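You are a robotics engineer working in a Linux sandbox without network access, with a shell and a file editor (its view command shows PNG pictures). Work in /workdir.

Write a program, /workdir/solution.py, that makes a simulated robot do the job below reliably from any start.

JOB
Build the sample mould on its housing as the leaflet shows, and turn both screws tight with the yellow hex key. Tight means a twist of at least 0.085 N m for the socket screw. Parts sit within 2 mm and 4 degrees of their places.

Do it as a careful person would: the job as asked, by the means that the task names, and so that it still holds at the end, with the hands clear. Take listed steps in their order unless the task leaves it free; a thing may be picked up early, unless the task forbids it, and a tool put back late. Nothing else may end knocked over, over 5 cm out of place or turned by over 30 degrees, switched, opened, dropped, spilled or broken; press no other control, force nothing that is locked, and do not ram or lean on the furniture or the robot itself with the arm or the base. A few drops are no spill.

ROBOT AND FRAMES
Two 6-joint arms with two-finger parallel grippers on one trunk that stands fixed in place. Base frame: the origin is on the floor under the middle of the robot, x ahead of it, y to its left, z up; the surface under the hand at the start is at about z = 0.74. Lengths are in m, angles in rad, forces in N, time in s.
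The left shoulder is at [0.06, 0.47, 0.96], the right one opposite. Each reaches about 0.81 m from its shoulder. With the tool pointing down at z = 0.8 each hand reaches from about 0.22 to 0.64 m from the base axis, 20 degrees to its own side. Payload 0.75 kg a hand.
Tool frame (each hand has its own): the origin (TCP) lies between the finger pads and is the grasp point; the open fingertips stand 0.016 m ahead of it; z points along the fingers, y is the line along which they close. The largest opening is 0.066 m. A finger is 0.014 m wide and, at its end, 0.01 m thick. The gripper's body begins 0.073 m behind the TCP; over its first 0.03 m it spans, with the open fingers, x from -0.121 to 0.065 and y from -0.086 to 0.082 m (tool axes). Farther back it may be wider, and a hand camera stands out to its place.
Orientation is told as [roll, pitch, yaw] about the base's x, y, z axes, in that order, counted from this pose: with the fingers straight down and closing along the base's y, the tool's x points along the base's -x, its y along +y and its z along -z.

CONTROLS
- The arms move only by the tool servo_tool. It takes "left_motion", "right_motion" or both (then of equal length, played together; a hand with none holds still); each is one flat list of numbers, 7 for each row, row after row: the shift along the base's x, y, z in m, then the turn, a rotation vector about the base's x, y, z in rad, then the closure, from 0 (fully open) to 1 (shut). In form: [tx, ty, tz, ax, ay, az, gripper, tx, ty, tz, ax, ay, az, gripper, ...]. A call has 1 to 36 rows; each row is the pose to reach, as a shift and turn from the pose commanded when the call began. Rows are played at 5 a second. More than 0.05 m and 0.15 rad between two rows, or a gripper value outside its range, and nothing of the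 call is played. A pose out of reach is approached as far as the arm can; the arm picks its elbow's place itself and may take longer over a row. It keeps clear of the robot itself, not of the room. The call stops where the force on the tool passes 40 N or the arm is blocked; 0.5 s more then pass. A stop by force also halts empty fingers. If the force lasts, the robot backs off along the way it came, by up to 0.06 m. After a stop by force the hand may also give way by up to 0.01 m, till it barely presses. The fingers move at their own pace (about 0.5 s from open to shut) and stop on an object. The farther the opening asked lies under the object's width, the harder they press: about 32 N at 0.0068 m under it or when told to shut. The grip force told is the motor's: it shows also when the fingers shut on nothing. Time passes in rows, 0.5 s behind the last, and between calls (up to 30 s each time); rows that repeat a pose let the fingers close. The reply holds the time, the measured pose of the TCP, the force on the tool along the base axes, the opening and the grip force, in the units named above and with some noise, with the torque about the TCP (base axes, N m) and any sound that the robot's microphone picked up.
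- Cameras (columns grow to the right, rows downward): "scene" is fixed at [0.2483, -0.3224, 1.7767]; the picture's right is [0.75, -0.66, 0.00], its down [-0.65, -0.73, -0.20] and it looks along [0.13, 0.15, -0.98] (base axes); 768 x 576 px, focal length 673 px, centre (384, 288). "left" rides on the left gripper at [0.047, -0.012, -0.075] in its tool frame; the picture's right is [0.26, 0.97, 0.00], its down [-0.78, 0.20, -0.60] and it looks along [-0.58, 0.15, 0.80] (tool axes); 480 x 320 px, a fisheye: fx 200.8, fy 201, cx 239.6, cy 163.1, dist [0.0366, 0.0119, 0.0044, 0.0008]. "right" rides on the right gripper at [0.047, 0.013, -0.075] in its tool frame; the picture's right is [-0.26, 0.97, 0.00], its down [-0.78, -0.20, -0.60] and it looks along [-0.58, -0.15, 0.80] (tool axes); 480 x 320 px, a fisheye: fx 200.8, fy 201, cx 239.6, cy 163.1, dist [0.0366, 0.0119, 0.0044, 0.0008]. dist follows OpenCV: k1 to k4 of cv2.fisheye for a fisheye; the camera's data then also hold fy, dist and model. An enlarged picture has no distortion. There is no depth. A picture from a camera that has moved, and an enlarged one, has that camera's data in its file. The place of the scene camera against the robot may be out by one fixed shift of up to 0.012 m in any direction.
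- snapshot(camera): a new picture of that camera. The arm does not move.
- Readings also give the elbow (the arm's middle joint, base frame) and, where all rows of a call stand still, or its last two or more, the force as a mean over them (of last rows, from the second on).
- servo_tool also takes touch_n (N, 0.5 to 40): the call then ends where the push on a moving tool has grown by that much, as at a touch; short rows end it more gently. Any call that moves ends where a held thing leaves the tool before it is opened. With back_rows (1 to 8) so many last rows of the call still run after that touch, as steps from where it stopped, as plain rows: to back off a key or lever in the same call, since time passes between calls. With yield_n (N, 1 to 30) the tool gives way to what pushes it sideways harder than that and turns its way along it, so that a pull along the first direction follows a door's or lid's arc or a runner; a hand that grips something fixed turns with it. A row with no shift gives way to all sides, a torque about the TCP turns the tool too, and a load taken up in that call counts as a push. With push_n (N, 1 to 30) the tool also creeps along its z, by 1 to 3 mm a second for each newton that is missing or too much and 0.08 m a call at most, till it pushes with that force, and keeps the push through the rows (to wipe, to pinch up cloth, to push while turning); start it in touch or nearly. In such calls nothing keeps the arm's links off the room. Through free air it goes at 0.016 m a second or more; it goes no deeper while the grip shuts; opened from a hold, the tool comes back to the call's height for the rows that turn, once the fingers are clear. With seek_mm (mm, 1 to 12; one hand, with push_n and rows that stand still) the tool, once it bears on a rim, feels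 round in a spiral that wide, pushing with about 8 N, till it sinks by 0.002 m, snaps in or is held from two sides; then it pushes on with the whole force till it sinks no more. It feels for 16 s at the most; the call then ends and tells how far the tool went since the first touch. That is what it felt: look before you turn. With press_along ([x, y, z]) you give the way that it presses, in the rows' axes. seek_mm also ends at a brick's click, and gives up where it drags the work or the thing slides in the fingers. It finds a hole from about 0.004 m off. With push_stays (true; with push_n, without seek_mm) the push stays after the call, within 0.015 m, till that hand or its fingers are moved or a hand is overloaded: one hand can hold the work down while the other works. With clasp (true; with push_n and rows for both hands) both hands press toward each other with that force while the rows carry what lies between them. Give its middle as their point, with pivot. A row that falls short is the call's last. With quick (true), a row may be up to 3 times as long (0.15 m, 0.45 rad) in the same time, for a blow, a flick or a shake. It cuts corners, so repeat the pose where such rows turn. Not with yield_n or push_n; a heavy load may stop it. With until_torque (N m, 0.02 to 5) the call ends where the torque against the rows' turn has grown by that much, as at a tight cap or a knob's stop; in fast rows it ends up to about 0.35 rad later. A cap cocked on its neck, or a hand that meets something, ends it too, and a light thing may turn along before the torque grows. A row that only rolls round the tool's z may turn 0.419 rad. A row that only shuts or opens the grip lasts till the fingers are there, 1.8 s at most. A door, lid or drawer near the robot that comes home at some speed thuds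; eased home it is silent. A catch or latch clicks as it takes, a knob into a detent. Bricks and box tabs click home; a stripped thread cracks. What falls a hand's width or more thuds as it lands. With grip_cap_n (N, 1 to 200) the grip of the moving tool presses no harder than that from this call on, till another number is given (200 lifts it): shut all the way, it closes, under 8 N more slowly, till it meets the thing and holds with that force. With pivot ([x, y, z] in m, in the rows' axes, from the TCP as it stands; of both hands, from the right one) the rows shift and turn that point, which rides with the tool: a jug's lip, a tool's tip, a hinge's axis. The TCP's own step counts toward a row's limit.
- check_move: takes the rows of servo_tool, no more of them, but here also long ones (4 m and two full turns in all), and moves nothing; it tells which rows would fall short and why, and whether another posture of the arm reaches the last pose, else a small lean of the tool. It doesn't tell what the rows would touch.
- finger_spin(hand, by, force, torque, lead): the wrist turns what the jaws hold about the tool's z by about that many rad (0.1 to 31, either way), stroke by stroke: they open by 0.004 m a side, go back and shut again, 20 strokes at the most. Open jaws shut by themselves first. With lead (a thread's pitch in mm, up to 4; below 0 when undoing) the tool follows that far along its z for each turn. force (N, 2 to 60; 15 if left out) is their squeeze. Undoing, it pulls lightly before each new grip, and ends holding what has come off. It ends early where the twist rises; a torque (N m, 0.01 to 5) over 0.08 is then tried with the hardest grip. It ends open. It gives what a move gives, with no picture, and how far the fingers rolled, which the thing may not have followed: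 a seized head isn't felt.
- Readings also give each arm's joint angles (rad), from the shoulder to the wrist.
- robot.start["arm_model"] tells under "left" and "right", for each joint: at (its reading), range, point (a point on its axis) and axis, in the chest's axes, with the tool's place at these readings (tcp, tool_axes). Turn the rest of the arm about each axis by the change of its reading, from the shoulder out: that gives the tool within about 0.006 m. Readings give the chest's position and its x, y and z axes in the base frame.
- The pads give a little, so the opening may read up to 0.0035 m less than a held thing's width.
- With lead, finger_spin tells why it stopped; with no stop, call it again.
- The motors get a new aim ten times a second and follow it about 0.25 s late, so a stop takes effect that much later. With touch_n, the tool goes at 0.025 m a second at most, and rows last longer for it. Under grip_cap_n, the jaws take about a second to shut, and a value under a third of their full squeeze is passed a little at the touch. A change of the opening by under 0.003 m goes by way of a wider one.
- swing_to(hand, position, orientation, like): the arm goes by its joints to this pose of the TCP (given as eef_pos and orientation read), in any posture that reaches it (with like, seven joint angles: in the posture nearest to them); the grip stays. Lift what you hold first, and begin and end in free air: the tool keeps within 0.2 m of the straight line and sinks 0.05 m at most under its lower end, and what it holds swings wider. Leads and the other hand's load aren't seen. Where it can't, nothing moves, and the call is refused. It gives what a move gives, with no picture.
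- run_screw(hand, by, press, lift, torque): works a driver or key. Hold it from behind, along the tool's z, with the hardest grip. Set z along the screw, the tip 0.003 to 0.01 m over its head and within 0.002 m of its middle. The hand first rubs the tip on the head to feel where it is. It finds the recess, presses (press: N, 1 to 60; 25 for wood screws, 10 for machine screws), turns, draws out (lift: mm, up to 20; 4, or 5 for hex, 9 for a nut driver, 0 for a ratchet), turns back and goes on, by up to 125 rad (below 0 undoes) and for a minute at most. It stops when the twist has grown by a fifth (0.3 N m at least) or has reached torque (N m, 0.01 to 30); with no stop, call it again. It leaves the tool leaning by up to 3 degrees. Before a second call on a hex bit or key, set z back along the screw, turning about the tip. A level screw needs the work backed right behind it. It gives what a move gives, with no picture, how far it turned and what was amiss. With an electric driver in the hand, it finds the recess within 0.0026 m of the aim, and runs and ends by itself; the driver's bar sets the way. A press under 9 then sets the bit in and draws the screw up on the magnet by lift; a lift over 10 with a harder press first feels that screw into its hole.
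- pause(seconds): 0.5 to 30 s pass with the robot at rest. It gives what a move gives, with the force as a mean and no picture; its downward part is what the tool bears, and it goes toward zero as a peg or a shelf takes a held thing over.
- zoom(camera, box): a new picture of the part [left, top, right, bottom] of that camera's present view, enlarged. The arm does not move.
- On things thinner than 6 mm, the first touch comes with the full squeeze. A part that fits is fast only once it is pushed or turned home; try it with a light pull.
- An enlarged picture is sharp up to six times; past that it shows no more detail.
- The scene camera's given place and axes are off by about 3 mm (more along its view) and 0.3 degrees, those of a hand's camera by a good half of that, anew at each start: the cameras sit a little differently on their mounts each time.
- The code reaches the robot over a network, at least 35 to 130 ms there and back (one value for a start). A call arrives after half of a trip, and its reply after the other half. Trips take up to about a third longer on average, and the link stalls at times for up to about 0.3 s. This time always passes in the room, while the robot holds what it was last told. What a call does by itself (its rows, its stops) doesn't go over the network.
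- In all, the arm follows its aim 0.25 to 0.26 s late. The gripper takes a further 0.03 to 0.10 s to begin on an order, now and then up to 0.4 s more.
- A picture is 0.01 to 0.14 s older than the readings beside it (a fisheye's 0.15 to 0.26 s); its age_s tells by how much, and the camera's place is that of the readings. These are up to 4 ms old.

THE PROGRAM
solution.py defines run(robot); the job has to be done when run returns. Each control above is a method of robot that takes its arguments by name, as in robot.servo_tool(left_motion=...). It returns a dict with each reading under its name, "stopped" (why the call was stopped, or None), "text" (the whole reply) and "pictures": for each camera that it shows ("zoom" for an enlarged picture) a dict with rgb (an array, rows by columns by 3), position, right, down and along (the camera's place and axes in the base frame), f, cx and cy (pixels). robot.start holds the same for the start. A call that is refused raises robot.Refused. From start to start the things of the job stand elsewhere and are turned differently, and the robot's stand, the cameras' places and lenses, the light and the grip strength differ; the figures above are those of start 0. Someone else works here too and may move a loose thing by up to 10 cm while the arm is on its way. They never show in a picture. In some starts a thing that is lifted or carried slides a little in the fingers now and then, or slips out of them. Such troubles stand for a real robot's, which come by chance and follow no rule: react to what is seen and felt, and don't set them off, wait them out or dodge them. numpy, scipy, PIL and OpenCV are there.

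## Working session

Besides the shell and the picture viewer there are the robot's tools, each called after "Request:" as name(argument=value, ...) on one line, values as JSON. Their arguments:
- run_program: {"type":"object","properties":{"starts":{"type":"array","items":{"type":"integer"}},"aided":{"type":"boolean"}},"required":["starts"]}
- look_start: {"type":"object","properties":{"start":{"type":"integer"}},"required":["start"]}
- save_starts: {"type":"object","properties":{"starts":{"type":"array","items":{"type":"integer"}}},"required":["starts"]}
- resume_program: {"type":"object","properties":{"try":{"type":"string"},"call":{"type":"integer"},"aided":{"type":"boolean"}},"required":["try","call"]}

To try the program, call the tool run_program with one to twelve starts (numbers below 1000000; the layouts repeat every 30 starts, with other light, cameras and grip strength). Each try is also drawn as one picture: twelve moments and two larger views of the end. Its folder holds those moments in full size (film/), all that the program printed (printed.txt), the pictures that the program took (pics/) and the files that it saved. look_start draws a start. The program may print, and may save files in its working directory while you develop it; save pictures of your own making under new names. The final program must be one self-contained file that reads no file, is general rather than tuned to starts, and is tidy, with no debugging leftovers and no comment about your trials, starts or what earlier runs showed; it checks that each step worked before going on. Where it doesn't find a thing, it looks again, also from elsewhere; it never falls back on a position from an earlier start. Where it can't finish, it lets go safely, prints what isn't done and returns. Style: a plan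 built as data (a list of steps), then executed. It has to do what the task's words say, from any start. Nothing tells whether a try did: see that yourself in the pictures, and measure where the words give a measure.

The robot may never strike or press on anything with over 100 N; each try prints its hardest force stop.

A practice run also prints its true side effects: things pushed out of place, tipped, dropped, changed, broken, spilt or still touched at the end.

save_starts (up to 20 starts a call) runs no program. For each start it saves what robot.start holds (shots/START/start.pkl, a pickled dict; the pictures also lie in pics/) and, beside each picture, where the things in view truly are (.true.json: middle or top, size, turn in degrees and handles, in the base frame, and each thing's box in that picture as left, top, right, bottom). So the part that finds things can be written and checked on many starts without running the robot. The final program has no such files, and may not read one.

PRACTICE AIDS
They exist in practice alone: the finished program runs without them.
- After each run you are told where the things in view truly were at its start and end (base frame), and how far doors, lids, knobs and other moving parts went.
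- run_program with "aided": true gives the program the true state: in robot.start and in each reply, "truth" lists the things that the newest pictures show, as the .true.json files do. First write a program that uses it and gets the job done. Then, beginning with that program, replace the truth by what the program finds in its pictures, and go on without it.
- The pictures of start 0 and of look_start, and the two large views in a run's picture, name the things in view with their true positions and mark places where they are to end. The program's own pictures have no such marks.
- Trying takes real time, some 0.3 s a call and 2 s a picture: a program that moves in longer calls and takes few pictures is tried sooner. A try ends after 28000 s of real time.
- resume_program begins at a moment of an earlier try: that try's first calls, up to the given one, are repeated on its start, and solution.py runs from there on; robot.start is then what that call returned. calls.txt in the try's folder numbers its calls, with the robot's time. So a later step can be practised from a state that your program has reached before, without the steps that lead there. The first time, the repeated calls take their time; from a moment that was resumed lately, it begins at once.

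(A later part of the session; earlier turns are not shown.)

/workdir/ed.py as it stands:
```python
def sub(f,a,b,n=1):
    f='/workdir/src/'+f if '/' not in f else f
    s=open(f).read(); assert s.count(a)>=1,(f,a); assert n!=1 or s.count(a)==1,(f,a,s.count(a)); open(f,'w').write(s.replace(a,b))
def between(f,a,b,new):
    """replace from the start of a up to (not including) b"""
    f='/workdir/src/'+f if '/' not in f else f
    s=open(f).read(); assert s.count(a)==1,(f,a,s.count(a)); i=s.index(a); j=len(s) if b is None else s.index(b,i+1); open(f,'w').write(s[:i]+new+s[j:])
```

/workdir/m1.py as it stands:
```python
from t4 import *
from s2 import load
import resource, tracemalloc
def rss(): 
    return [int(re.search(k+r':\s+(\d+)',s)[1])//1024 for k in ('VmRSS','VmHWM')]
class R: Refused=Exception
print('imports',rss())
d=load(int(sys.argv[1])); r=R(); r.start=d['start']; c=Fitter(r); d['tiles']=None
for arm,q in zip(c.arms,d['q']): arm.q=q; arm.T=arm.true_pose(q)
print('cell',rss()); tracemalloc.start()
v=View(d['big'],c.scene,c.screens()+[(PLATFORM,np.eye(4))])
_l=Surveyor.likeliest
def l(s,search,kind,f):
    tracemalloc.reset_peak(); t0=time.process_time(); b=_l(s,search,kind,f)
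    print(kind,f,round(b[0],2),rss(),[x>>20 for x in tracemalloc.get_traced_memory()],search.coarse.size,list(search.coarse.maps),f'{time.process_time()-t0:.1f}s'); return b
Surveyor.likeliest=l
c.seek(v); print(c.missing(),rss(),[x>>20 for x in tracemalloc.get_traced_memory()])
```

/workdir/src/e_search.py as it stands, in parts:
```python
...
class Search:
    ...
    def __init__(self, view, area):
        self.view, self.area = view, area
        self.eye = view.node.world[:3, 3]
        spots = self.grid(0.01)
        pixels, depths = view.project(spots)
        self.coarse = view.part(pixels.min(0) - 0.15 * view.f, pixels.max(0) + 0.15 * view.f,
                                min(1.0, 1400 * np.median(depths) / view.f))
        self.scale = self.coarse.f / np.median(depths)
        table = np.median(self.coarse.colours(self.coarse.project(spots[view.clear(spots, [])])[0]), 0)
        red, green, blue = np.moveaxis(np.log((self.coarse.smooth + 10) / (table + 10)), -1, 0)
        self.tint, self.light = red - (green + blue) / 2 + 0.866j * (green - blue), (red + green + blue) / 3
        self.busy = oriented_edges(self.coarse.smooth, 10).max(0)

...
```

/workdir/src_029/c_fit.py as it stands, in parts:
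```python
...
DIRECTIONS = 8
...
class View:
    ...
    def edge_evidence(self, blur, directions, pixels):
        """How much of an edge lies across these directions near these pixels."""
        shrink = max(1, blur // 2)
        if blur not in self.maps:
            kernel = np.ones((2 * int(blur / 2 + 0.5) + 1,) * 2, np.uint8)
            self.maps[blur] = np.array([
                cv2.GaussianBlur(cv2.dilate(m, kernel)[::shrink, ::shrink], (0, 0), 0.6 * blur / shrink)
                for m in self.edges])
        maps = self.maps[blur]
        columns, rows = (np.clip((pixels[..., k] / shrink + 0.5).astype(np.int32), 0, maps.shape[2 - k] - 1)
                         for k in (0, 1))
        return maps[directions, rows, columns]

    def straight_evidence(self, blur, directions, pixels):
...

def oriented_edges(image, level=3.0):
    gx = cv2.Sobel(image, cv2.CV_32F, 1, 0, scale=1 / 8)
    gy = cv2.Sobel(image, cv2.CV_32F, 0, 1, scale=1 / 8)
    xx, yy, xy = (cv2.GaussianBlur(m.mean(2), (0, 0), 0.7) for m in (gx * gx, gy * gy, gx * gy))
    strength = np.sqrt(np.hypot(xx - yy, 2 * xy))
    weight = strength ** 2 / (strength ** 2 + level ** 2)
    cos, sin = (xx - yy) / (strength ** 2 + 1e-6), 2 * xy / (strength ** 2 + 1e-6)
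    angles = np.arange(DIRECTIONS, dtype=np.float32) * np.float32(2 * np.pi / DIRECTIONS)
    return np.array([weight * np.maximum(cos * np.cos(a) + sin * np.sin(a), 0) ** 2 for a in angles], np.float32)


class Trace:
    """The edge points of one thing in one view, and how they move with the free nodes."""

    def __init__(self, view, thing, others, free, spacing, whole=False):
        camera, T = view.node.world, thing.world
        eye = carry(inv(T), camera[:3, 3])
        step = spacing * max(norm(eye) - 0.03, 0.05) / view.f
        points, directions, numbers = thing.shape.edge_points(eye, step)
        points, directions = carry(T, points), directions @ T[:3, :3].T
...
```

```bash
cd /workdir; cat src/g_survey.py src/g_cell.py
```

```text
# ---------------------------------------------------------------- keeping track of the things

FOUND = 0.68
BENCH = np.array([[-0.272, 0.32], [-0.52, 0.52]])
IN_STAND = spread_of((1, 1, 0.3), (1.5, 1.5, 2))


class Surveyor(Cell):
    """Finds the things, at first and whenever one has gone astray."""

    def __init__(self, robot):
        super().__init__(robot)
        self.letdowns, self.scanned, self.stocked = [], None, False

    @property
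    def area(self):
        if not self.all_of('housing'):
            return (0.3, 1.0), (-0.5, 0.45)
        return self.housing.middle[:2, None] + BENCH

    def on_table(self, points):
        """Are these points over the bench that the housing is bolted to?"""
        offsets = (points - self.housing.middle)[:, :2]
        return ((offsets > BENCH[:, 0] + 0.018) & (offsets < BENCH[:, 1] - 0.018)).all()

    def missing(self):
        return [kind for kind, sort in SORTS.items() for _ in range(sort.count - len(self.all_of(kind)))]

    def forget(self, thing):
        self.things.remove(thing)
        self.letdowns.append((thing.kind, thing.middle))

    def scan(self):
        """The scene camera's whole view, pieced together from enlarged pictures."""
        whole = self.robot.snapshot(camera='scene')['pictures']['scene']
        rgb = cv2.resize(np.asarray(whole['rgb'])[..., :3], None, fx=4, fy=4, interpolation=cv2.INTER_CUBIC)
        height, width = np.array(rgb.shape[:2]) // 4
        for row, column in product(range(4), repeat=2):
            box = [int(v) // 4 for v in (column * width, row * height, (column + 1) * width, (row + 1) * height)]
            tile = np.asarray(self.robot.zoom(camera='scene', box=box)['pictures']['zoom']['rgb'])[..., :3]
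            tile = cv2.resize(tile, (int(width), int(height)))
            part = rgb[row * height:(row + 1) * height, column * width:(column + 1) * width]
            part[:] = np.clip(tile * np.median((part[::8, ::8] + 1.0) / (tile[::8, ::8] + 1.0)), 0, 255)
        picture = dict(rgb=rgb, f=4 * whole['f'], cx=4 * whole['cx'], cy=4 * whole['cy'])
        return View(picture, self.scene, self.screens() + [(PLATFORM, np.eye(4))])

    def lay(self, thing, T):
        """Take up a new pose for a part that may have tumbled."""
        flat_down = lies_flat(thing.kind, T)
        thing.T = levelled(thing.kind, T) if flat_down else T
        self.belief.enter(thing, spread_of((5, 5, 0.05), (0.1, 0.1, 3), T[:3, :3].T) if flat_down else spread_of(4, 3))

    def enrol(self, kind, T, fallen):
        tipped = tilt_of(T) > 0.1 or kind in ('pin', 'key')
        spread = spread_of((20, 20, 0.05 + 0.5 * tipped), (0.05 + 2 * tipped, 0.05 + 2 * tipped, 4), T[:3, :3].T)
        gap_below = carry(T, SHAPES[kind].corners)[:, 2].min() - TABLE
        thing = self.add(kind, shifted(T, -UP * gap_below * (abs(gap_below) < 3 * MM)), spread)
        if fallen:
            self.lay(thing, T)
        if kind == 'key' and tilt_of(T) < 0.2 and self.all_of('key stand'):
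            thing.parent = self.all_of('key stand')[0]
            thing.T = flat(UP * 4 * MM, yaw_of(inv(thing.parent.world) @ T))
            self.belief.enter(thing, IN_STAND)
        return thing

    def likeliest(self, search, kind, fallen):
        """The best guess at a missing thing. From afar, places that have let a close look down count less."""
        letdowns = [at for other, at in self.letdowns if other == kind and search.view.node is self.scene]
        options = [(worth - sum(0.25 for at in letdowns if norm(at - carry(T, SHAPES[kind].middle)) < 0.006), T, fallen)
                   for worth, T in search.find(kind, self.things, fallen)]
        best = max(options + [(0, None, fallen)], key=lambda option: option[0])
        log('seek', kind, fallen, np.round(sorted([o[0] for o in options])[::-1][:3], 2), None if best[1] is None else (np.round(best[1][:3, 3], 3), round(yaw_of(best[1]) / DEG), round(tilt_of(best[1]) / DEG)))
        return best

    def seek(self, view, area=None):
        """Search a view for the things that are missing."""
        search, known = Search(view, self.area if area is None else area), len(self.things)
        for kind in self.missing():
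            search.area = self.area if area is None else area
            best = self.likeliest(search, kind, False)
            if kind in BLOCKS and best[0] < (1.0 if self.stocked else FOUND):
                best = max(best, self.likeliest(search, kind, True), key=lambda option: option[0])
            if best[0] > FOUND:
                self.enrol(kind, *best[1:])
        if len(self.things) > known:
            self.belief.absorb(self.belief.fit([search.coarse], self.sights(), self.things).fine((4, 3)))

    def check_loose(self, view):
        """Forget the things that this view should show and doesn't; were there any?"""
        known = len(self.things)
        for thing in [t for t in self.things if t.kind == 'leaflet' or t.parent is None and not t.fixed]:
            fit = self.belief.fit([view.around(thing.corners, 30)], [thing], self.things).run()
            fit.undo()
            if fit.seen.get(thing, 0) > 60 and fit.quality() < 0.4:
                self.things.remove(thing)
        return len(self.things) < known

    def survey(self):
        for arm in self.arms:
            self.park(arm)
        earlier, self.scanned = self.scanned, self.scan()
        if self.missing():
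            self.seek(self.scanned)
        if earlier and self.check_loose(self.scanned):
            self.seek(self.scanned)
        self.look_round(['housing'])

    def unseen(self, points):
        view = self.scanned
        return ~(view.inside(view.project(points)[0], 40) & view.clear(points, self.things))

    def look_at(self, point):
        """Search the table round a point with a hand's camera, from high enough to miss unknown things."""
        marks = point + box_corners((-0.08, 0, 0.08), (-0.08, 0, 0.08), (0,))
        arm = min(self.arms, key=lambda arm: norm(arm.chain.shoulder - point))
        self.park(arm.other)
        T = self.vantage(arm, marks, [], TABLE + 0.1)
        if T is not None:
            self.travel(arm, T)
            arm.mishaps.append(T)
            view = self.hand_view(arm, np.vstack([marks, marks + UP * 0.05]), 15)
            self.study([view], self.sights())
            self.seek(view, np.clip(point[:2, None] + np.array([-0.11, 0.11]), *np.transpose(self.area)[..., None]))

    def look_round(self, wanted):
        """Look for what is wanted and missing: where it was last thought to be, then where the scene camera can't see."""
        (x0, x1), (y0, y1) = self.area
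        points = box_corners(np.linspace(x0 + 0.07, x1 - 0.2, 3), np.linspace(y0 + 0.08, y1 - 0.08, 7), (TABLE,))
        around = box_corners(np.linspace(-0.07, 0.07, 5), np.linspace(-0.07, 0.07, 5), (0.01,))
        lost = [at * [1, 1, 0] + UP * TABLE for kind, at in self.letdowns[::-1] if kind in wanted and kind in self.missing()]
        for point in lost[:2] + sorted(points, key=lambda point: -self.unseen(point + around).mean()):
            if set(wanted) & set(self.missing()):
                self.look_at(point)

    def take_stock(self):
        """Look for every thing, and make sure of those that the job cannot start without."""
        self.stocked = True
        self.look_round(SORTS)
        lacking = [kind for kind in self.missing() if kind in FURNITURE + ('key',)]
        if lacking:
            raise Trouble('not to be seen: ' + ', '.join(lacking))

    def find(self, kind):
        """Make sure that the things of this kind are known. Those that were hidden may show by now."""
        if self.missing():
            self.survey()
            self.look_round([kind])


# ---------------------------------------------------------------- the work cell: free paths and looks

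def tool_pose(position, yaw, tilt=0.0):
    """The tool pointing down and, by the tilt, towards the heading that its camera looks in."""
    return pose(position, rot(UP * yaw) @ rot([0, -tilt, 0]) @ TOOL_DOWN)


class Cell:
    """The robot and all that is known of the things before it."""

    def __init__(self, robot):
        self.robot, self.belief, self.things, self.errand = robot, Belief(), [], None
        self.arms = [Arm(robot, side, self.belief) for side in ('left', 'right')]
        self.arms[0].other, self.arms[1].other = self.arms[::-1]
        self.overview = robot.start['pictures']['scene']
        self.scene = Node(camera_pose(self.overview))
        self.belief.enter(self.scene, spread_of((5, 5, 8), 0.3))
        self.rest_poses = {arm: self.rest_pose(arm) for arm in self.arms}

    @property
    def housing(self):
        return self.all_of('housing')[0]

    def add(self, kind, T, spread):
        thing = Thing(kind, T)
        self.things.append(thing)
        self.belief.enter(thing, spread)
        return thing

    def all_of(self, kind):
        return [thing for thing in self.things if thing.kind == kind]

    def obstacles(self, without=(), table=TABLE):
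        bodies = [(t.shape, t.world) for t in self.things if t not in without and t.parent not in self.arms]
        return Obstacles(bodies + [(PLATFORM, np.eye(4))], table)

    # -- moving

    def raised(self, arm, q, height):
        """The posture with the tool lifted: straight up or, near the end of its reach, round the shoulder."""
        T, points, axes = arm.chain.frames(q)
        wrist = points[3] - points[0]
        far = norm(wrist + UP * height) > max(norm(wrist), 0.6)
        lifted = arm.chain.ik(shifted(T, rot(-axes[1] * height / norm(wrist)) @ wrist - wrist if far else UP * height))
        return q if lifted is None or np.abs(lifted - q).max() > 1.2 else lifted

    def routes(self, arm, goal):
        """Ways to a posture, by their corners: direct, over the top, drawn in, and at last by random ones."""
        start, random = arm.q, np.random.default_rng(0)

        def by_way_of(height, middle):
            up, down = ([q] + [self.raised(arm, q, h) for h in sorted({0.04, height})] for q in (start, goal))
            return up + middle + down[::-1]

        def tucked(q):
            return np.array([q[0], -0.35, 1.75, 0, 1.5, q[5]])

        if np.abs(goal - start).max() < 0.5:
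            yield [start, goal]
        for height in (0.04, 0.09, 0.15, 0.22):
            yield by_way_of(height, [])
        for height, middle in product((0.08, 0.16), ([(start + goal) / 2], [start, goal])):
            yield by_way_of(height, [tucked(q) for q in middle])
        for _ in range(25):
            q = tucked((start + goal) / 2) + random.normal(size=6) * [0.4, 0.3, 0.25, 0.4, 0.3, 0.8]
            if arm.chain.room(q) > 0.1 and q[4] > 0.3:
                yield by_way_of(random.uniform(0.05, 0.2), [q])

    def rows_along(self, arm, corners):
        """Joint readings along a route, one to a row, with rounded corners and a soft start and stop."""
        fine = np.vstack([np.linspace(a, b, 9)[:-1] for a, b in zip(corners, corners[1:])] + corners[-1:])
        poses = [arm.chain.fk(q) for q in fine]
        steps = [gap(a, b) for a, b in zip(poses, poses[1:])]
        clock = np.cumsum([0] + [max(norm(s[:3]) / 0.036, norm(s[3:]) / 0.125, 1e-6) for s in steps])
        times = np.linspace(0, clock[-1], int(clock[-1]) + 2)
        rows = np.array([np.interp(times, clock, column) for column in fine.T]).T
        padded = np.vstack([rows[:1], rows, rows[-1:], rows[-1:]])
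        return (padded[:-2] + padded[1:-1] + padded[2:]) / 3

    def free_route(self, arm, goal, care=1.0):
        obstacles, partner = self.obstacles(), Obstacles(arm.other.bodies(), 0)
        ends = [(arm.true_pose(q)[:3, 3], obstacles.room(arm.bodies(q), 0.02)) for q in (arm.q, goal)]
        apart = min(0.045, 0.8 * partner.room(arm.bodies(), 0.06))

        def free(q):
            bodies = arm.bodies(q)
            margin = min([0.02 * care] + [min(0.7 * care * room, room) - MM + 0.15 * care * norm(bodies[0][1][:3, 3] - at)
                                          for at, room in ends])
            return obstacles.room(bodies, 0.02) >= margin and partner.room(bodies, 0.05) >= apart

        for corners in self.routes(arm, goal) if free(goal) else ():
            rows = self.rows_along(arm, corners)
            if all(free(q) for q in rows[::-1]) and all(free(q) for q in (rows[1:] + rows[:-1]) / 2):
                return list(rows)
        return None

    def travel(self, arm, T, alone=False):
        """Bring the tool to a pose by the roomiest kind of path; the other arm makes way if need be."""
        goal = arm.joints_for(T)
        self.errand = self.errand if alone else (arm, T)
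        if goal is None or arm.chain.room(goal) < 0:
            raise Trouble(f'the {arm.side} hand cannot reach its place')
        for care in (1.0, 0.55, 0.55, 0.25):
            rows = self.free_route(arm, goal, care)
            if rows:
                return self.go(arm, rows)
            if care < 1 and not alone:
                with suppress(Trouble):
                    self.park(arm.other, alone=True)
        raise Trouble(f'the {arm.side} hand has no free path')

    def go(self, arm, rows):
        """Follow a route: step by step where it is narrow."""
        obstacles = self.obstacles()
        for narrow, stretch in groupby(rows, lambda q: obstacles.room(arm.bodies(q), 0.011) < 0.011):
            stretch = list(stretch)
            if narrow:
                for q in stretch:
                    arm.step_to(q)
            else:
                arm.follow(stretch + stretch[-1:])

    def open_hand(self, arm, opening):
        """Raise the empty hand till its fingers have room to move, and set them."""
        obstacles, hand = self.obstacles(), hand_shape(round(WIDEST / MM), arm.sign)
        postures = [self.raised(arm, arm.q, height) for height in np.arange(0, 0.16, 0.02)]
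        count = np.argmax([obstacles.room([(hand, arm.true_pose(q))], 0.008) >= 0.008 for q in postures])
        if count:
            arm.follow(postures[1:count + 1] + postures[count:count + 1])
        arm.play([arm.command] * 2, [opening] * 2)

    def rest_pose(self, arm):
        """A pose beside the robot in which this arm hides little of the table from the scene camera."""
        spots = box_corners(np.arange(0.22, 0.8, 0.04), np.arange(-0.7, 0.6, 0.04), (TABLE,))
        options = []
        for swing in arm.sign * np.array([1.2, 1.7, 2.2, 2.6]):
            T = tool_pose(arm.chain.shoulder + 0.265 * heading(swing) + UP * 0.12, swing)
            seen = in_sight(self.scene.world[:3, 3], spots, [], arm.bodies(arm.joints_for(T)))
            options.append((0.01 * abs(swing) - seen.mean(), T))
        return min(options, key=lambda option: option[0])[1]

    def parked(self, arm):
        return norm(gap(arm.T, self.rest_poses[arm])[:3]) < 0.06

    def park(self, arm, alone=False):
        if not self.parked(arm):
            self.travel(arm, self.rest_poses[arm], alone)

    # -- looking

    def screens(self):
        hands = [(hand_shape(round(arm.width / MM), arm.sign, False), arm.T) for arm in self.arms]
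        return hands + [body for arm in self.arms for body in arm.bodies()[1:3]]

    def zoom(self, camera, pixels, size, least, node):
        """An enlarged view that takes in these pixels."""
        low, high = pixels.min(0), pixels.max(0)
        extent = np.minimum(np.maximum(high - low, least), size)
        corner = np.clip((low + high - extent) / 2, 0, size - extent)
        box = [int(v) for v in np.r_[corner, corner + extent]]
        picture = self.robot.zoom(camera=camera, box=box)['pictures']['zoom']
        return View(picture, node, self.screens())

    def hand_view(self, arm, points, margin=10):
        arm.rest()
        size = arm.lens[2]
        pixels = arm.fisheye(points)
        pixels = np.clip(np.vstack([pixels - margin, pixels + margin]), size * [0.14, 0.02], size * [0.86, 0.98])
        return self.zoom(arm.side, pixels, size, 56, arm.camera)

    def scene_view(self, points, margin=8):
        whole = View(self.overview, self.scene)
        pixels = whole.project(points)[0]
        return self.zoom('scene', np.vstack([pixels - margin, pixels + margin]), whole.size, whole.size / 6, self.scene)

    def study(self, views, things, sure=(), least=0.45, tries=800):
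        """Fit the things to the views. If the views bear them out, and each sure one too, learn from it and return the fit."""
        things = [t for t in things if any(v.inside(v.project(t.corners)[0], -20).any() for v in views) or t in sure]
        if not things:
            return None
        fit = self.belief.fit(views, things, self.things).run(tries)
        if min([fit.quality()] + [fit.quality([thing]) for thing in sure]) < least:
            fit.undo()
            return None
        self.belief.absorb(fit)
        return fit

    def sights(self):
        return [thing for thing in self.things if thing.kind != 'leaflet']

    def find_fingertips(self, arm):
        """Learn where the camera sits against the open fingers."""
        tips = Node(np.eye(4), arm, fingertip_shape(arm.width / MM))
        view = self.hand_view(arm, carry(arm.T, np.vstack(tips.shape.lines)))
        view.screens = []
        fit = self.belief.fit([view], [tips]).run(2000)
        if fit.quality() < 0.7:
            fit.undo()
            return False
        self.belief.absorb(fit)
        return True

    def calibrate(self, side):
        """Learn an arm's errors from wide views of the table in different postures."""
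        arm, learnt = self.arms[side == 'right'], []
        self.park(arm.other)
        bearing = np.arctan2(*(self.housing.middle - arm.chain.shoulder)[1::-1])
        for k, (reach, swing, yaw, tilt) in enumerate(((0.33, 0, 0, 0.2), (0.42, 0.4, -1.2, 0.3), (0.36, -0.15, 1.3, 0))):
            position = arm.chain.shoulder + reach * heading(bearing + arm.sign * swing) - UP * (0.01 + 0.015 * k)
            self.travel(arm, tool_pose(position, bearing + arm.sign * yaw, tilt))
            if k == 0:
                self.find_fingertips(arm)
            view = self.hand_view(arm, carry(arm.camera.world, [[-0.7, -0.6, 1], [0.7, 0.45, 1]]), 0)
            learnt.append(bool(self.study([view], self.sights(), tries=2000)))
        if not any(learnt):
            raise Trouble(f'the {side} hand does not recognise the table')

    def vantage(self, arm, marks, avoid, floor=TABLE):
        """A pose from which this arm sees the marks well, and across the other arm's line of sight."""
        target = marks.mean(0)
        options = [arm.T]
        for distance, azimuth, slope, angle in product((0.17, 0.23, 0.3, 0.4), range(0, 360, 20), (20, 35, 50), (40, 52)):
            T = tool_pose((0, 0, 0), azimuth * DEG, (90 - slope - angle) * DEG)
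            way = heading(azimuth * DEG) * np.cos(slope * DEG) - UP * np.sin(slope * DEG)
            options.append(shifted(T, target - distance * way - carry(T, arm.camera.T[:3, 3])))
        eyes = (np.array(options) @ arm.camera.T)[:, :3, 3]
        distances = np.linalg.norm(target - eyes, axis=1)
        alike = (target - eyes) @ unit(target - arm.other.camera.world[:3, 3]) / distances
        costs = 0.5 * strain(arm, np.array(options)) + (distances / 0.2) ** 2 + 5 * alike ** 2
        framed = np.abs(arm.fisheye(marks) / arm.lens[2] - 0.5).max() < 0.33
        costs[0] += -1.5 if framed else np.inf
        obstacles, partner, best = self.obstacles(table=floor), Obstacles(avoid, 0), (np.inf, None)
        for k in np.argsort(costs):
            if costs[k] >= best[0]:
                break
            q = arm.joints_for(options[k])
            bodies = [] if q is None else arm.bodies(q)
            if bodies and obstacles.room(bodies, 0.03) >= 0.03 and partner.room(bodies, 0.06) >= 0.06:
                seen = in_sight(eyes[k], marks, [body[:2] for body in obstacles.bodies], bodies[:1] + avoid[:3])
                best = min(best, (costs[k] + 8 * (1 - seen.mean()) ** 2, k))
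        return None if best[1] is None else options[best[1]]
```

```bash
cd /workdir; cat src/y_dev.py e20.py mk.sh src/w_plan.py
```

```text
import pickle, time, os, sys, traceback
LOGF = open('log.txt', 'w')
CALLS = [0]
NOW = [0.0]
BUDGET = [3500]
class OverBudget(BaseException): pass
def mmdeg(g): return np.round(np.r_[g[:3] / MM, g[3:] / DEG], 2)
np.set_printoptions(precision=4, suppress=True, linewidth=200)
def log(*a):
    print(f'[{CALLS[0]} {NOW[0]:.0f}s]', *a, file=LOGF, flush=True)
class Spy:
    def __init__(s, robot):
        s.r = robot; s.start = robot.start; s.Refused = robot.Refused; s.truth = robot.start.get('truth')
    def __getattr__(s, n):
        f = getattr(s.r, n)
        def g(**k):
            if CALLS[0] > BUDGET[0]: raise OverBudget()
            r = f(**k); CALLS[0] += 1; NOW[0] = r.get('time') or NOW[0]; s.last = r
            if r.get('truth'): s.truth = r['truth']
            if r.get('stopped'): log('STOPPED', n, r['stopped'])
            for line in r.get('text', '').split('\n'):
                if any(w in line for w in ('sound', 'heard', 'short', 'reach')): log('NOTE', line[:200])
            return r
        return g
def overlay(view, things, blockers=()):
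    im = np.ascontiguousarray(view.rgb.astype(np.uint8))
    for t in things:
        tr = Trace(view, t, list(dict.fromkeys(list(things) + list(blockers))), [], 5)
        for p in tr.pixels: cv2.circle(im, tuple(np.round(p * 16).astype(int).tolist()), 10, (255, 0, 255), -1, cv2.LINE_AA, 4)
    return im
os.makedirs('ov', exist_ok=True)
_zoom = Cell.zoom
def zoom(s, camera, *a):
    v = _zoom(s, camera, *a); v.tag = f'{CALLS[0]:04d}_{camera[0]}'; v.shown = []
    return v
Cell.zoom = zoom
_run = Fit.run
def frun(s, *a, **k):
    t0 = time.process_time(); _run(s, *a, **k)
    if all(hasattr(v, 'tag') for v in s.views) and not QUIET[0]:
        off = s.offset().reshape(-1, 6)
        log('fit', [v.tag for v in s.views], f'Q={s.quality():.2f} cpu={time.process_time() - t0:.1f}',
            ' '.join(f"{getattr(t, 'kind', '?')[:7]}:{s.quality([t]):.2f}/{s.seen.get(t, 0)}" for t in s.things if s.seen.get(t, 0)),
            '|', ' '.join(f"{getattr(n, 'kind', getattr(n, 'side', 'cam'))[:7]}{np.round(mmdeg(o), 1).tolist()}" for n, o in zip(s.free, off) if np.abs(mmdeg(o)).max() > 0.5))
        for v in s.views:
            v.shown = list(dict.fromkeys(v.shown + s.things))
            cv2.imwrite(f'ov/{v.tag}.jpg', overlay(v, v.shown, s.blockers)[..., ::-1], [1, 88])
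    return s
QUIET = [False]
Fit.run = frun
NAMES = {'ejector plate': 'ejector plate', 'retainer plate': 'retainer plate', 'core plate': 'core plate', 'core insert': 'insert',
         'cavity plate': 'cavity plate', 'sprue bush': 'bush', 'ejector pin': 'pin', 'return spring': 'spring', 'socket screw': 'screw'}
def from_truth(cell, tr=None):
    tr = tr or cell.robot.start['truth']
    pin = max((t['centre'] for t in tr if t['name'] == 'ejector pin'), key=lambda c: c[1]); o = np.array([pin[0], pin[1], TABLE])
    for kind, d in (('housing', (.17, -.205)), ('pin rack', (0, -.055)), ('screw rack', (-.015, -.475)), ('key stand', (.09, -.585))):
        cell.add(kind, flat(o + [*d, 0], -90 * DEG), spread_of((1, 1, .05), (.02, .02, .3)) if kind != 'screw rack' else spread_of((8, 8, .05), (.02, .02, .3)))
    cell.add('key', flat([0, 0, .004], 0), spread_of((1, 1, .1), (1, 1, 2))).parent = cell.all_of('key stand')[0]
    cell.add('leaflet', flat(o + [.46, -.205, 0], -90 * DEG), spread_of(1, 1)).fixed = True
    for t in tr:
        if t['name'] in NAMES:
            cell.add(NAMES[t['name']], flat([*t['centre'][:2], t['foot_top_z'][0]], t['yaw'] * DEG * (SORTS[NAMES[t['name']]].folds < 12)), spread_of((1, 1, .05), (.1, .1, 1)))
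    cell.stocked = True
class _Pk(pickle.Pickler):
    def persistent_id(s, o):
        if isinstance(o, Spy): return ('robot', 0)
        if isinstance(o, type) and globals().get(o.__name__) is o: return ('cls', o.__name__)
        if isinstance(o, Shape):
            for k, v in SHAPES.items():
                if v is o: return ('shape', k)
            return ('none', 0)
        if isinstance(o, View): return ('none', 0)
def checkpoint(cell, name, extra=None):
    with open(f'ck_{name}.pkl', 'wb') as f: _Pk(f).dump((cell, CALLS[0], extra))
    log('CHECKPOINT', name, CALLS[0])
Hop.__new__.__defaults__ = (0, 0)
def restore(path, robot):
    class U(pickle.Unpickler):
        def persistent_load(s, p):
            return {'robot': lambda: robot, 'cls': lambda: globals()[p[1]], 'shape': lambda: SHAPES[p[1]], 'none': lambda: None}[p[0]]()
    cell, CALLS[0], extra = U(open(path, 'rb')).load()
    for arm in cell.arms: arm.shape = hand_shape(round(arm.width / MM), arm.sign); arm.__dict__.setdefault('mishaps', [])
    cell.__dict__.setdefault('errand', None); cell.__dict__.setdefault('filled', []); cell.__dict__.setdefault('seat', None)
    return cell, extra
def describe(chain):
    if not chain: return 'none'
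    def one(s): return f"{np.round(s.T[:2, 3], 2).tolist()} dir{np.round(s.tool[:3, 2], 2).tolist()} op{s.opening / MM:.0f}"
    return ' ; '.join(f"{h.arm.side}{' SLIDE' + str(np.round(h.take.station.slide[:2], 2)) if h.take.station.slide.any() else ''} G{np.round((inv(h.take.T) @ h.take.tool)[:3, 3] / MM).tolist()} {one(h.take)} -> {one(h.give)}" for h in chain)
_chain_to = Handler.chain_to
def chain_to(s, thing, goals):
    t0 = time.process_time(); c = _chain_to(s, thing, goals); log('chain', thing.kind, f'cpu={time.process_time() - t0:.1f}', describe(c)); return c
Handler.chain_to = chain_to
_right = Handler.hop_to_right
def hop_to_right(s, thing):
    t0 = time.process_time(); c = _right(s, thing)
    log('right', thing.kind, np.round(thing.world[:3, 2], 2), f'cpu={time.process_time() - t0:.1f}', describe(c), c and (round(c[0].cost, 1), 'roll', round(np.arcsin((inv(c[0].take.T) @ c[0].take.tool)[2, 1]) / DEG), 'to', np.round(c[0].give.T[2, :3], 2))); return c
Handler.hop_to_right = hop_to_right
_grip = Arm.grip
def grip(s, *a):
    T = s.T; w = _grip(s, *a); log('grip', s.side, round(a[0] / MM, 1), '->', round(w / MM, 1), mmdeg(gap(T, s.T))); return w
Arm.grip = grip

def refind(cell, kind):
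    for arm in cell.arms: cell.park(arm)
    cell.robot.snapshot(camera='scene')
    for t in cell.robot.truth:
        if NAMES.get(t['name']) == kind and all(norm(x.middle[:2] - t['centre'][:2]) > .004 for x in cell.all_of(kind)):
            x = max((x for x in cell.all_of(kind) if x.parent is None), key=lambda x: min(norm(x.middle[:2] - u['centre'][:2]) for u in cell.robot.truth if NAMES.get(u['name']) == kind))
            x.T = flat([*t['centre'][:2], t['foot_top_z'][0]], t['yaw'] * DEG); cell.belief.enter(x, resting(x.T)); log('refound', kind, t['centre'])
REC = []
_call = Arm.call
def call(s, control, **k):
    q0, t0 = s.q, NOW[0]; r = _call(s, control, **k)
    REC.append(dict(n=CALLS[0], side=s.side, control=control, q0=q0, q=s.q, dt=NOW[0] - t0, wrench=s.wrench, held=getattr(s.held, 'kind', None), stopped=r['stopped'], cmd=s.command))
    return r
Arm.call = call
_check = Arm.check
def check(s, r):
    REC[-1]['cmd'] = s.command; _check(s, r)
Arm.check = check
def dump(): pickle.dump(REC, open('rec.pkl', 'wb'))

def tr(cell,name='socket screw'):
    return [(t['centre'],t['yaw'],t['foot_top_z']) for t in cell.robot.truth or [] if t['name']==name]
def state(s,*a):
    L=inv(s.cell.housing.world)@s.key.world
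    log(*a,'tip',np.round(s.tip,2),'yaw',round(s.angle/DEG,1),'lean',np.round(L[:2,2]/DEG,1),'lag',np.round((s.arm.q-s.arm.command)*1e3,1),'w',s.arm.wrench,'width',s.arm.width,'left',round(s.turns_left*360))
    if a[0]=='measured' and s.cell.robot.truth: log('   truth',tr(s.cell))
Driving.state=state

_carry_out, _main, _print = carry_out, run, print
def print(*a, **k):
    if not k: log('PRINT', *a); a = [' '.join(map(str, a))[:110]]
    _print(*a, **k)
def carry_out(fitter, step):
    log('#####', step.title, f'cpu={time.process_time():.0f}')
    ok = _carry_out(fitter, step); checkpoint(fitter, str([s.title for s in PLAN].index(step.title))); dump(); return ok
def run(robot):
    try: _main(Spy(robot))
    except OverBudget: dump(); _print('over budget')
    log('END', f'cpu={time.process_time():.0f}'); _print(f'calls {CALLS[0]} time {NOW[0]:.0f} cpu {time.process_time():.0f}')
_scan = Surveyor.scan
def scan(s):
    v = _scan(s); cv2.imwrite(f'ov/{CALLS[0]:04d}_scan.jpg', v.rgb[..., ::-1], [1, 90]); return v
Surveyor.scan = scan
_seek = Surveyor.seek
def seek(s, view, area=None):
    if s.missing() and s.stocked or area is not None:
        checkpoint(s, f'seek{CALLS[0]}', dict(rgb=np.asarray(view.rgb).astype(np.uint8), f=view.f, centre=view.centre, node=view.node, area=area))
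    return _seek(s, view, area)
Surveyor.seek = seek


import re
START = int(re.search(r'start(\d+)', os.getcwd())[1])
DROPS = {'ejector plate': 6, 'pin': 2, 'retainer plate': 4, 'spring': 1, 'core plate': 2, 'insert': 2, 'cavity plate': 1, 'bush': 2, 'screw': 2} if START >= 900 else {}
RNG = np.random.default_rng(START); FORCED = [False]
_follow = Arm.follow
def follow(s, path, **k):
    if s.held and DROPS.get(s.held.kind, 0) > 0 and len(path) >= 7 and RNG.random() < .85:
        DROPS[s.held.kind] -= 1; cut = int(RNG.integers(1, len(path) - 1)); c = s.commands_for(path)[0][:cut + 2]; o = s.opening
        log('FORCED DROP', s.held.kind, cut, len(path)); FORCED[0] = True
        s.play(c, [o] * cut + [min(s.width + .005, WIDEST)] * 2); log('   at', np.round(s.held.middle, 3)); s.play([s.command] * 3, [o] * 3)
        raise Trouble('forced')
    return _follow(s, path, **k)
Arm.follow = follow
def _carry_out(fitter, step):
    go = left = 0
    while left < GOES:
        try:
            if go: fitter.recover()
            go += 1; step.action(fitter, *step.arguments); return True
        except (Trouble, fitter.robot.Refused) as trouble:
            go += 1; log('PRINT Trouble', step.title, trouble); left = 0 if FORCED[0] else left + 1
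            if not FORCED[0]: _print(CALLS[0], step.title, str(trouble)[:60])
            FORCED[0] = False; checkpoint(fitter, f'trouble{CALLS[0]}'); dump()
    return False
if DROPS: PLAN = PLAN[:16]; BUDGET[0] = 2400
#!/bin/bash
cd /workdir; cat src/[a-w]_*.py src/y_dev.py "$@" > solution.py; python3 -m py_compile solution.py && wc -l solution.py


# ---------------------------------------------------------------- the plan

Step = namedtuple('Step', 'title action arguments')
GOES = 8

PLAN = [
    Step('survey the table', Fitter.survey, ()),
    Step('get to know the left arm', Fitter.calibrate, ('left',)),
    Step('get to know the right arm', Fitter.calibrate, ('right',)),
    Step('find every part', Fitter.take_stock, ()),
    Step('mount the ejector plate', Fitter.mount, (Seat('ejector plate', 0, 16, (104,), 0.8),)),
    Step('stand the first ejector pin', Fitter.mount, (Seat('pin', -13, 20.5, (26,), 0.2),)),
    Step('stand the second ejector pin', Fitter.mount, (Seat('pin', 13, 20.5, (26,), 0.2),)),
    Step('mount the retainer plate', Fitter.mount, (Seat('retainer plate', 0, 26, (104, 91), 0.8),)),
    Step('mount the first return spring', Fitter.mount, (Seat('spring', -38, 36, (104,), 0.8),)),
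    Step('mount the second return spring', Fitter.mount, (Seat('spring', 38, 36, (104,), 0.8),)),
    Step('mount the core plate', Fitter.mount, (Seat('core plate', 0, 66, (104, 91), 0.8),)),
    Step('set the core insert in', Fitter.mount, (Seat('insert', 0, 78, (91, 86), 0.3),)),
    Step('mount the cavity plate', Fitter.mount, (Seat('cavity plate', 0, 86, (104, 94), 0.8),)),
    Step('set the sprue bush in', Fitter.mount, (Seat('bush', 0, 94.5, (106,), 0.2),)),
    Step('set the first screw in', Fitter.mount, (Seat('screw', -18, 106, (113.7,), 0.3),)),
    Step('set the second screw in', Fitter.mount, (Seat('screw', 18, 106, (113.7,), 0.3),)),
    Step('tighten the first screw', Fitter.tighten, (0,)),
    Step('tighten the second screw', Fitter.tighten, (1,)),
    Step('put the key back', Fitter.return_key, ()),
    Step('take the hands away', Fitter.clear_hands, ()),
]


def carry_out(fitter, step):
    """Try a step; after trouble, recover and try again. Did it work?"""
    for go in range(GOES):
        try:
            if go:
                fitter.recover()
            step.action(fitter, *step.arguments)
            return True
        except (Trouble, fitter.robot.Refused) as trouble:
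            print(f'Trouble at "{step.title}": {trouble}')
    return False


def run(robot):
    fitter = Fitter(robot)
    for number, step in enumerate(PLAN):
        if not carry_out(fitter, step):
            with suppress(Trouble, robot.Refused):
                fitter.clear_hands()
            print('Not done:', '; '.join(left.title for left in PLAN[number:]))
            return
    print('The mould is built and both screws are tight.')
```

```bash
cd /workdir; cat > /tmp/p.py <<'EOF'
from ed import *
between('src/c_fit.py', 'def oriented_edges', 'class Trace', '''def oriented_edges(image, level=3.0):
    """For each direction, how clearly an edge lies across it: from 0 to 255."""
    gx = cv2.Sobel(image, cv2.CV_32F, 1, 0, scale=1 / 8)
    gy = cv2.Sobel(image, cv2.CV_32F, 0, 1, scale=1 / 8)
    xx, yy, xy = (cv2.GaussianBlur(np.einsum('ijk,ijk->ij', a, b) / 3, (0, 0), 0.7) for a, b in ((gx, gx), (gy, gy), (gx, gy)))
    del gx, gy
    power = np.hypot(xx - yy, 2 * xy) + 1e-6
    weight, cos, sin = 255 * power / (power + level ** 2), (xx - yy) / power, 2 * xy / power
    angles = np.arange(DIRECTIONS, dtype=np.float32) * np.float32(2 * np.pi / DIRECTIONS)
    return [(weight * np.maximum(cos * np.cos(a) + sin * np.sin(a), 0) ** 2 + 0.5).astype(np.uint8) for a in angles]


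''')
sub('src/c_fit.py', "        return maps[directions, rows, columns]\n", "        return maps[directions, rows, columns] * np.float32(1 / 255)\n")
sub('src/e_search.py', "self.busy = oriented_edges(self.coarse.smooth, 10).max(0)", "self.busy = np.max(oriented_edges(self.coarse.smooth, 10), 0) * np.float32(1 / 255)")
EOF
python3 /tmp/p.py; grep -n "\.edges\b\|oriented_edges" src/*.py; ./mk.sh e20.py; OMP_NUM_THREADS=1 python3 m1.py 34
```

```text
src/c_fit.py:31:        return oriented_edges(self.smooth)
src/c_fit.py:72:                for m in self.edges])
src/c_fit.py:108:def oriented_edges(image, level=3.0):
src/e_search.py:90:        self.busy = np.max(oriented_edges(self.coarse.smooth, 10), 0) * np.float32(1 / 255)
2952 solution.py
imports [83, 83]
cell [111, 147]
leaflet False 1.09 [275, 275] [115, 147] [1454 1262] [12, 8, 5, 3, 2, 1] 7.2s
housing False 0.93 [303, 303] [115, 178] [1454 1262] [12, 8, 5, 3, 2, 1] 12.4s
pin rack False 0.96 [303, 303] [115, 160] [1454 1262] [12, 8, 5, 3, 2, 1, 11] 9.3s
screw rack False 0.82 [303, 303] [115, 161] [1454 1262] [12, 8, 5, 3, 2, 1, 11] 5.6s
key stand False 0.87 [303, 303] [116, 161] [1454 1262] [12, 8, 5, 3, 2, 1, 11, 9] 4.4s
cavity plate False 0.97 [303, 303] [117, 162] [1454 1262] [12, 8, 5, 3, 2, 1, 11, 9, 10] 3.0s
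retainer plate False 1.05 [303, 303] [117, 163] [1454 1262] [12, 8, 5, 3, 2, 1, 11, 9, 10] 2.8s
ejector plate False 1.01 [303, 303] [117, 163] [1454 1262] [12, 8, 5, 3, 2, 1, 11, 9, 10] 2.3s
core plate False 1.08 [275, 331] [117, 191] [1454 1262] [12, 8, 5, 3, 2, 1, 11, 9, 10] 4.6s
key False 1.09 [297, 331] [117, 163] [1454 1262] [12, 8, 5, 3, 2, 1, 11, 9, 10] 7.7s
insert False 1.08 [297, 331] [121, 163] [1454 1262] [12, 8, 5, 3, 2, 1, 11, 9, 10, 4] 5.5s
bush False 0.95 [277, 331] [121, 195] [1454 1262] [12, 8, 5, 3, 2, 1, 11, 9, 10, 4] 41.5s
spring False 1.16 [312, 331] [121, 168] [1454 1262] [12, 8, 5, 3, 2, 1, 11, 9, 10, 4] 5.9s
spring False 1.15 [312, 331] [121, 168] [1454 1262] [12, 8, 5, 3, 2, 1, 11, 9, 10, 4] 6.0s
pin False 1.16 [277, 332] [121, 195] [1454 1262] [12, 8, 5, 3, 2, 1, 11, 9, 10, 4] 8.8s
pin False 1.04 [277, 332] [121, 195] [1454 1262] [12, 8, 5, 3, 2, 1, 11, 9, 10, 4] 8.7s
screw False 1.07 [277, 332] [121, 197] [1454 1262] [12, 8, 5, 3, 2, 1, 11, 9, 10, 4] 7.6s
screw False 1.04 [277, 332] [121, 197] [1454 1262] [12, 8, 5, 3, 2, 1, 11, 9, 10, 4] 7.9s
[] [256, 332] [0, 197]
```

```bash
cd /workdir; ls runs | tail -20; for r in runs/029*; do grep -h '#####\|END' $r/log.txt | tail -3; done
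```

```text
027_start92
027_start98
028_start34
028_start63
028_start92
028_start98
029_start31
029_start35
029_start36
029_start37
029_start38
029_start39
029_start41
029_start47
030_start20
030_start21
030_start22
030_start901
030_start906
030_start913
[40 88s] ##### find every part cpu=76
[61 137s] ##### mount the ejector plate cpu=98
[443 931s] END cpu=254
[0 0s] ##### survey the table cpu=1
[40 89s] ##### find every part cpu=71
[40 89s] ##### mount the ejector plate cpu=71
[444 973s] END cpu=222
[687 884s] ##### mount the cavity plate cpu=204
[746 943s] ##### set the sprue bush in cpu=212
[1040 1415s] END cpu=384
[928 1156s] ##### set the second screw in cpu=197
[988 1231s] ##### tighten the first screw cpu=205
[3835 3852s] END cpu=472
[924 1098s] ##### set the second screw in cpu=200
[981 1165s] ##### tighten the first screw cpu=207
[1571 2142s] END cpu=468
[1006 1246s] ##### set the second screw in cpu=212
[1062 1302s] ##### tighten the first screw cpu=219
[2229 2482s] END cpu=335
[0 0s] ##### survey the table cpu=1
```

```bash
cd /workdir; cat src/m_screws.py
```

```text
# ---------------------------------------------------------------- turning the screws

HEADINGS = np.arange(72) * 5 * DEG
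KEY_SEAT = Seat('key', 0, 4, (45,), 0.3)
PITCH = 1 * MM
SEATED_FOOT = 5.2 * MM
PRESS = 5.0
STOP_TWIST = 0.3
TIGHT_TWIST = 0.2


def widest_sweep(cell, arm, grip, screw):
    """The first and last heading of the longest clockwise stroke that the arm can give the key on this screw."""
    head = carry(screw.T, UP * 0.02)
    tools = np.array([[cell.housing.world @ flat(head + UP * lift, -angle) @ grip for angle in HEADINGS]
                      for lift in (-0.008, 0.008)])
    obstacles, q = cell.obstacles(), arm.chain.postures(tools[0])
    hand, best = hand_shape(16, arm.sign), (0, 0, 0)
    costs = strain(arm, tools).max(0)
    for k in np.flatnonzero(costs < 9):
        if obstacles.room([(hand, tools[0, k])], 0.015) < 0.015:
            costs[k] = np.inf
    for limit in (4.5, 9):
        linked = (np.maximum(costs, np.roll(costs, -1)) < limit) & (np.abs(np.roll(q, -1, 0) - q).max(1) < 0.45)
        for first in range(len(linked)):
            count = np.argmin(np.roll(linked, -first))
            best = max(best, (count, -HEADINGS[first], -HEADINGS[first] - count * HEADINGS[1]))
        if best[0] >= 16:
            break
    return best[1:]


class Driving:
    """Turns one screw down with the held key, stroke by stroke. Places are in mm, in the housing's axes."""

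    def __init__(self, cell, arm, screw):
        self.cell, self.arm, self.key, self.screw = cell, arm, arm.held, screw
        self.first, self.last = widest_sweep(cell, arm, inv(self.key.T), screw)
        self.angle, self.held_at, self.idle = self.first, self.key.T, [0.2]

    @property
    def head(self):
        return carry(self.screw.T, UP * 0.02) / MM

    @property
    def tip(self):
        """Where the key's tip is, from the middle of the head's top."""
        return (inv(self.cell.housing.world) @ self.key.world)[:3, 3] / MM - self.head

    @property
    def turns_left(self):
        return (self.screw.T[2, 3] - self.cell.all_of('bush')[0].T[2, 3] - SEATED_FOOT) / PITCH

    def aim(self, height, angle=None):
        place = flat((self.head + UP * height) * MM, self.angle if angle is None else angle)
        return self.cell.housing.world @ place @ inv(self.key.T)

    def postures(self, heights, angles):
        path = [self.arm.joints_for(self.aim(height, angle)) for height, angle in np.broadcast(heights, angles)]
        if any(q is None for q in path):
            raise Trouble('the screw is out of reach')
        return path

    def sweep(self, angle, height, stride, **stops):
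        angles = np.linspace(self.angle, angle, int(abs(angle - self.angle) / stride) + 2)
        try:
            self.arm.follow(self.postures(height, angles[1:]), **stops)
        finally:
            roll = np.array(self.postures(height, angles))
            near = angles[np.abs(roll - self.arm.q).sum(1).argmin()]
            self.angle = near + wrap(yaw_of(inv(self.cell.housing.world) @ self.key.world) - near)

    def measure(self):
        cell = self.cell
        cell.belief.loosen(self.screw, spread_of((0.15, 0.15, 0.3), (0.3, 0.3, 0)))
        points = carry(cell.housing.world, (self.head + box_corners((-30, 30), (-25, 25), (-25, 35))) * MM)
        cell.watch(self.arm, [t for t in cell.things if t is self.key or cell.housing in t.lineage()], points,
                   [self.key] + cell.all_of('cavity plate'))
        if norm(gap(self.held_at, self.key.T)[3:]) > 0.2 or norm(
                carry(self.key.T, UP * 0.096) - carry(self.held_at, UP * 0.096)) > 0.008:
            raise Trouble('the key has slid in the fingers')

    def sink(self):
        """Set the tip on the middle of the head; did it get there?"""
        for count in range(16):
            height, astray = self.tip[2], norm(self.tip[:2]) - 0.3 - 0.04 * count
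            if height < 0.8 and astray < 0.5 or height < -1:
                break
            if height > 6:
                self.arm.step_to(self.postures(3, self.angle)[0], free=False)
            else:
                step = min(2.5 + 0.2 * count, height + 1 - 1.5 * astray)
                self.arm.creep(self.aim(height - step), self.key.T[:3, 3])
        return norm(self.tip[:2]) < 2 and self.tip[2] < 2.5

    def turn(self, angle, stride, **stops):
        """Press and turn towards this heading; did something stop it?"""
        before, self.arm.press = self.angle, PRESS
        try:
            self.sweep(angle, max(self.tip[2] - 1, -4), stride, **stops)
            return False
        except Stopped:
            return True
        finally:
            self.arm.press = 0.0
            turns = np.clip(self.turns_left, 0, (before - self.angle) / (2 * np.pi))
            self.screw.T = shifted(self.screw.T, -UP * PITCH * turns)

    def stroke(self):
        """Turn the key as far as it goes; return the twist with which the screw then holds against it."""
        if not self.turn(self.last, 0.11, until_torque=STOP_TWIST):
            self.state('turned')
            self.idle.append(self.arm.wrench[5])
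            return 0.0
        self.state('stopped')
        if self.tip[2] > -1.5 or self.turns_left > 1.5:
            return 0.0
        with suppress(Trouble):
            self.turn(self.angle - 0.14, 0.03)
        self.state('pushed', np.median(self.idle))
        return (self.arm.wrench[5] - np.median(self.idle)) * (self.tip[2] < -1.5)

    def lift(self):
        """Turn back into the play of the hex, where the key does not jam, and draw it out."""
        low = self.tip[2]
        for count, back in enumerate((4, 3, -3, 5, -4, 5)):
            self.arm.rest()
            self.angle, high = self.angle + back * DEG, 7 + count
            self.arm.follow(self.postures([low, low, (low + high) / 2, high, high], self.angle))
            self.state('lifted')
            if self.tip[2] > 4:
                return
        raise Trouble('the key does not come out of the screw')

    def come_free(self):
        """Draw the key out of a screw that is about down, and see that the mould has not come along."""
        for _ in range(2):
            self.lift()
            with suppress(Trouble):
                return self.measure()
            self.arm.follow(self.postures([3, 0, -3, -3], self.angle))
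        self.lift()
        self.measure()

    def approach(self):
        cell, arm = self.cell, self.arm
        cell.travel(arm, self.aim(15))
        marks = carry(cell.housing.world, (self.head + box_corners((-6, 6), (-6, 6), (1,))) * MM)
        cell.post_helper(arm, marks, [self.aim(0, angle) for angle in np.linspace(self.first, self.last, 8)])
        self.measure()
        arm.glide(self.aim(6), 0.006)

    def run(self):
        """Tight is a screw whose head is seen to be down, and that holds against the key that sits in it."""
        self.approach()
        misses = holds = 0
        for _ in range(int(12 * 2 * np.pi / (self.first - self.last)) + 8):
            self.measure()
            self.state('measured')
            misses = 0 if self.sink() else misses + 1
            if misses > 3:
                break
            twist = 0.0 if misses else self.stroke()
            if self.turns_left < 0.6 or twist:
                self.come_free()
                self.state('free', twist)
                holds += twist > TIGHT_TWIST
                if holds > (self.turns_left > 0.6):
                    return
            else:
                self.lift()
            self.sweep(self.first, 9, 0.13)
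        self.lift()
        raise Trouble('the screw does not get tight')


class Fitter(Builder):
    """Works with the key."""

    def screws(self):
        return sorted((screw for screw in self.all_of('screw') if screw.parent is self.housing), key=lambda s: s.T[0, 3])

    def the_key(self):
        if not self.all_of('key'):
            self.find('key')
        if not self.all_of('key'):
            raise Trouble('the key is not to be seen')
        return self.all_of('key')[0]

    def take_key(self):
        """Take the key from its stand with the grip that gives the longest strokes."""
        key, stand = self.the_key(), self.all_of('key stand')[0]
        source = Station(self.arms, 'key', key.world, self.obstacles([key], 0), 0.056, (16, 8))
        options = []
        for choice in range(len(source.least)):
            arm, grip = self.arms[choice // len(source.grips)], source.grips[choice % len(source.grips)]
            stop = source.stop_for(choice)
            if stop:
                span = min(np.ptp(widest_sweep(self, arm, grip.T, screw)) for screw in self.screws())
                options.append((span - 0.03 * source.least[choice], span, choice, source.hop(choice, stop, stop, 0)))
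        if not options or max(options)[1] < 62 * DEG:
            raise Trouble('no grip on the key reaches the screws')
        self.key_home = flat(UP * KEY_SEAT.z * MM, yaw_of(inv(stand.world) @ key.world))
        self.pick(key, max(options)[-1])

    def tighten(self, number):
        if self.the_key().parent not in self.arms:
            self.take_key()
        Driving(self, self.the_key().parent, self.screws()[number]).run()

    def return_key(self):
        key = self.the_key()
        if key.parent in self.arms:
            hop = key.parent.hop
            insertion = Insertion(self, hop, KEY_SEAT, self.key_home)
            insertion.approach()
            insertion.run()
            self.inspect(hop.arm, key)

    def put_back(self, arm, look):
        if arm.held.kind != 'key':
            return super().put_back(arm, look)
        self.withdraw(arm)
        self.return_key()

    def clear_hands(self):
        for arm in sorted(self.arms, key=lambda arm: arm.held is None):
            self.free_hand(arm)

    def recover(self):
        """After trouble: shun the last pose a little, free the hands and find the things anew."""
        if self.errand:
            self.errand[0].mishaps.append(self.errand[1])
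        self.clear_hands()
        self.look_into_seat()
        self.survey()
```

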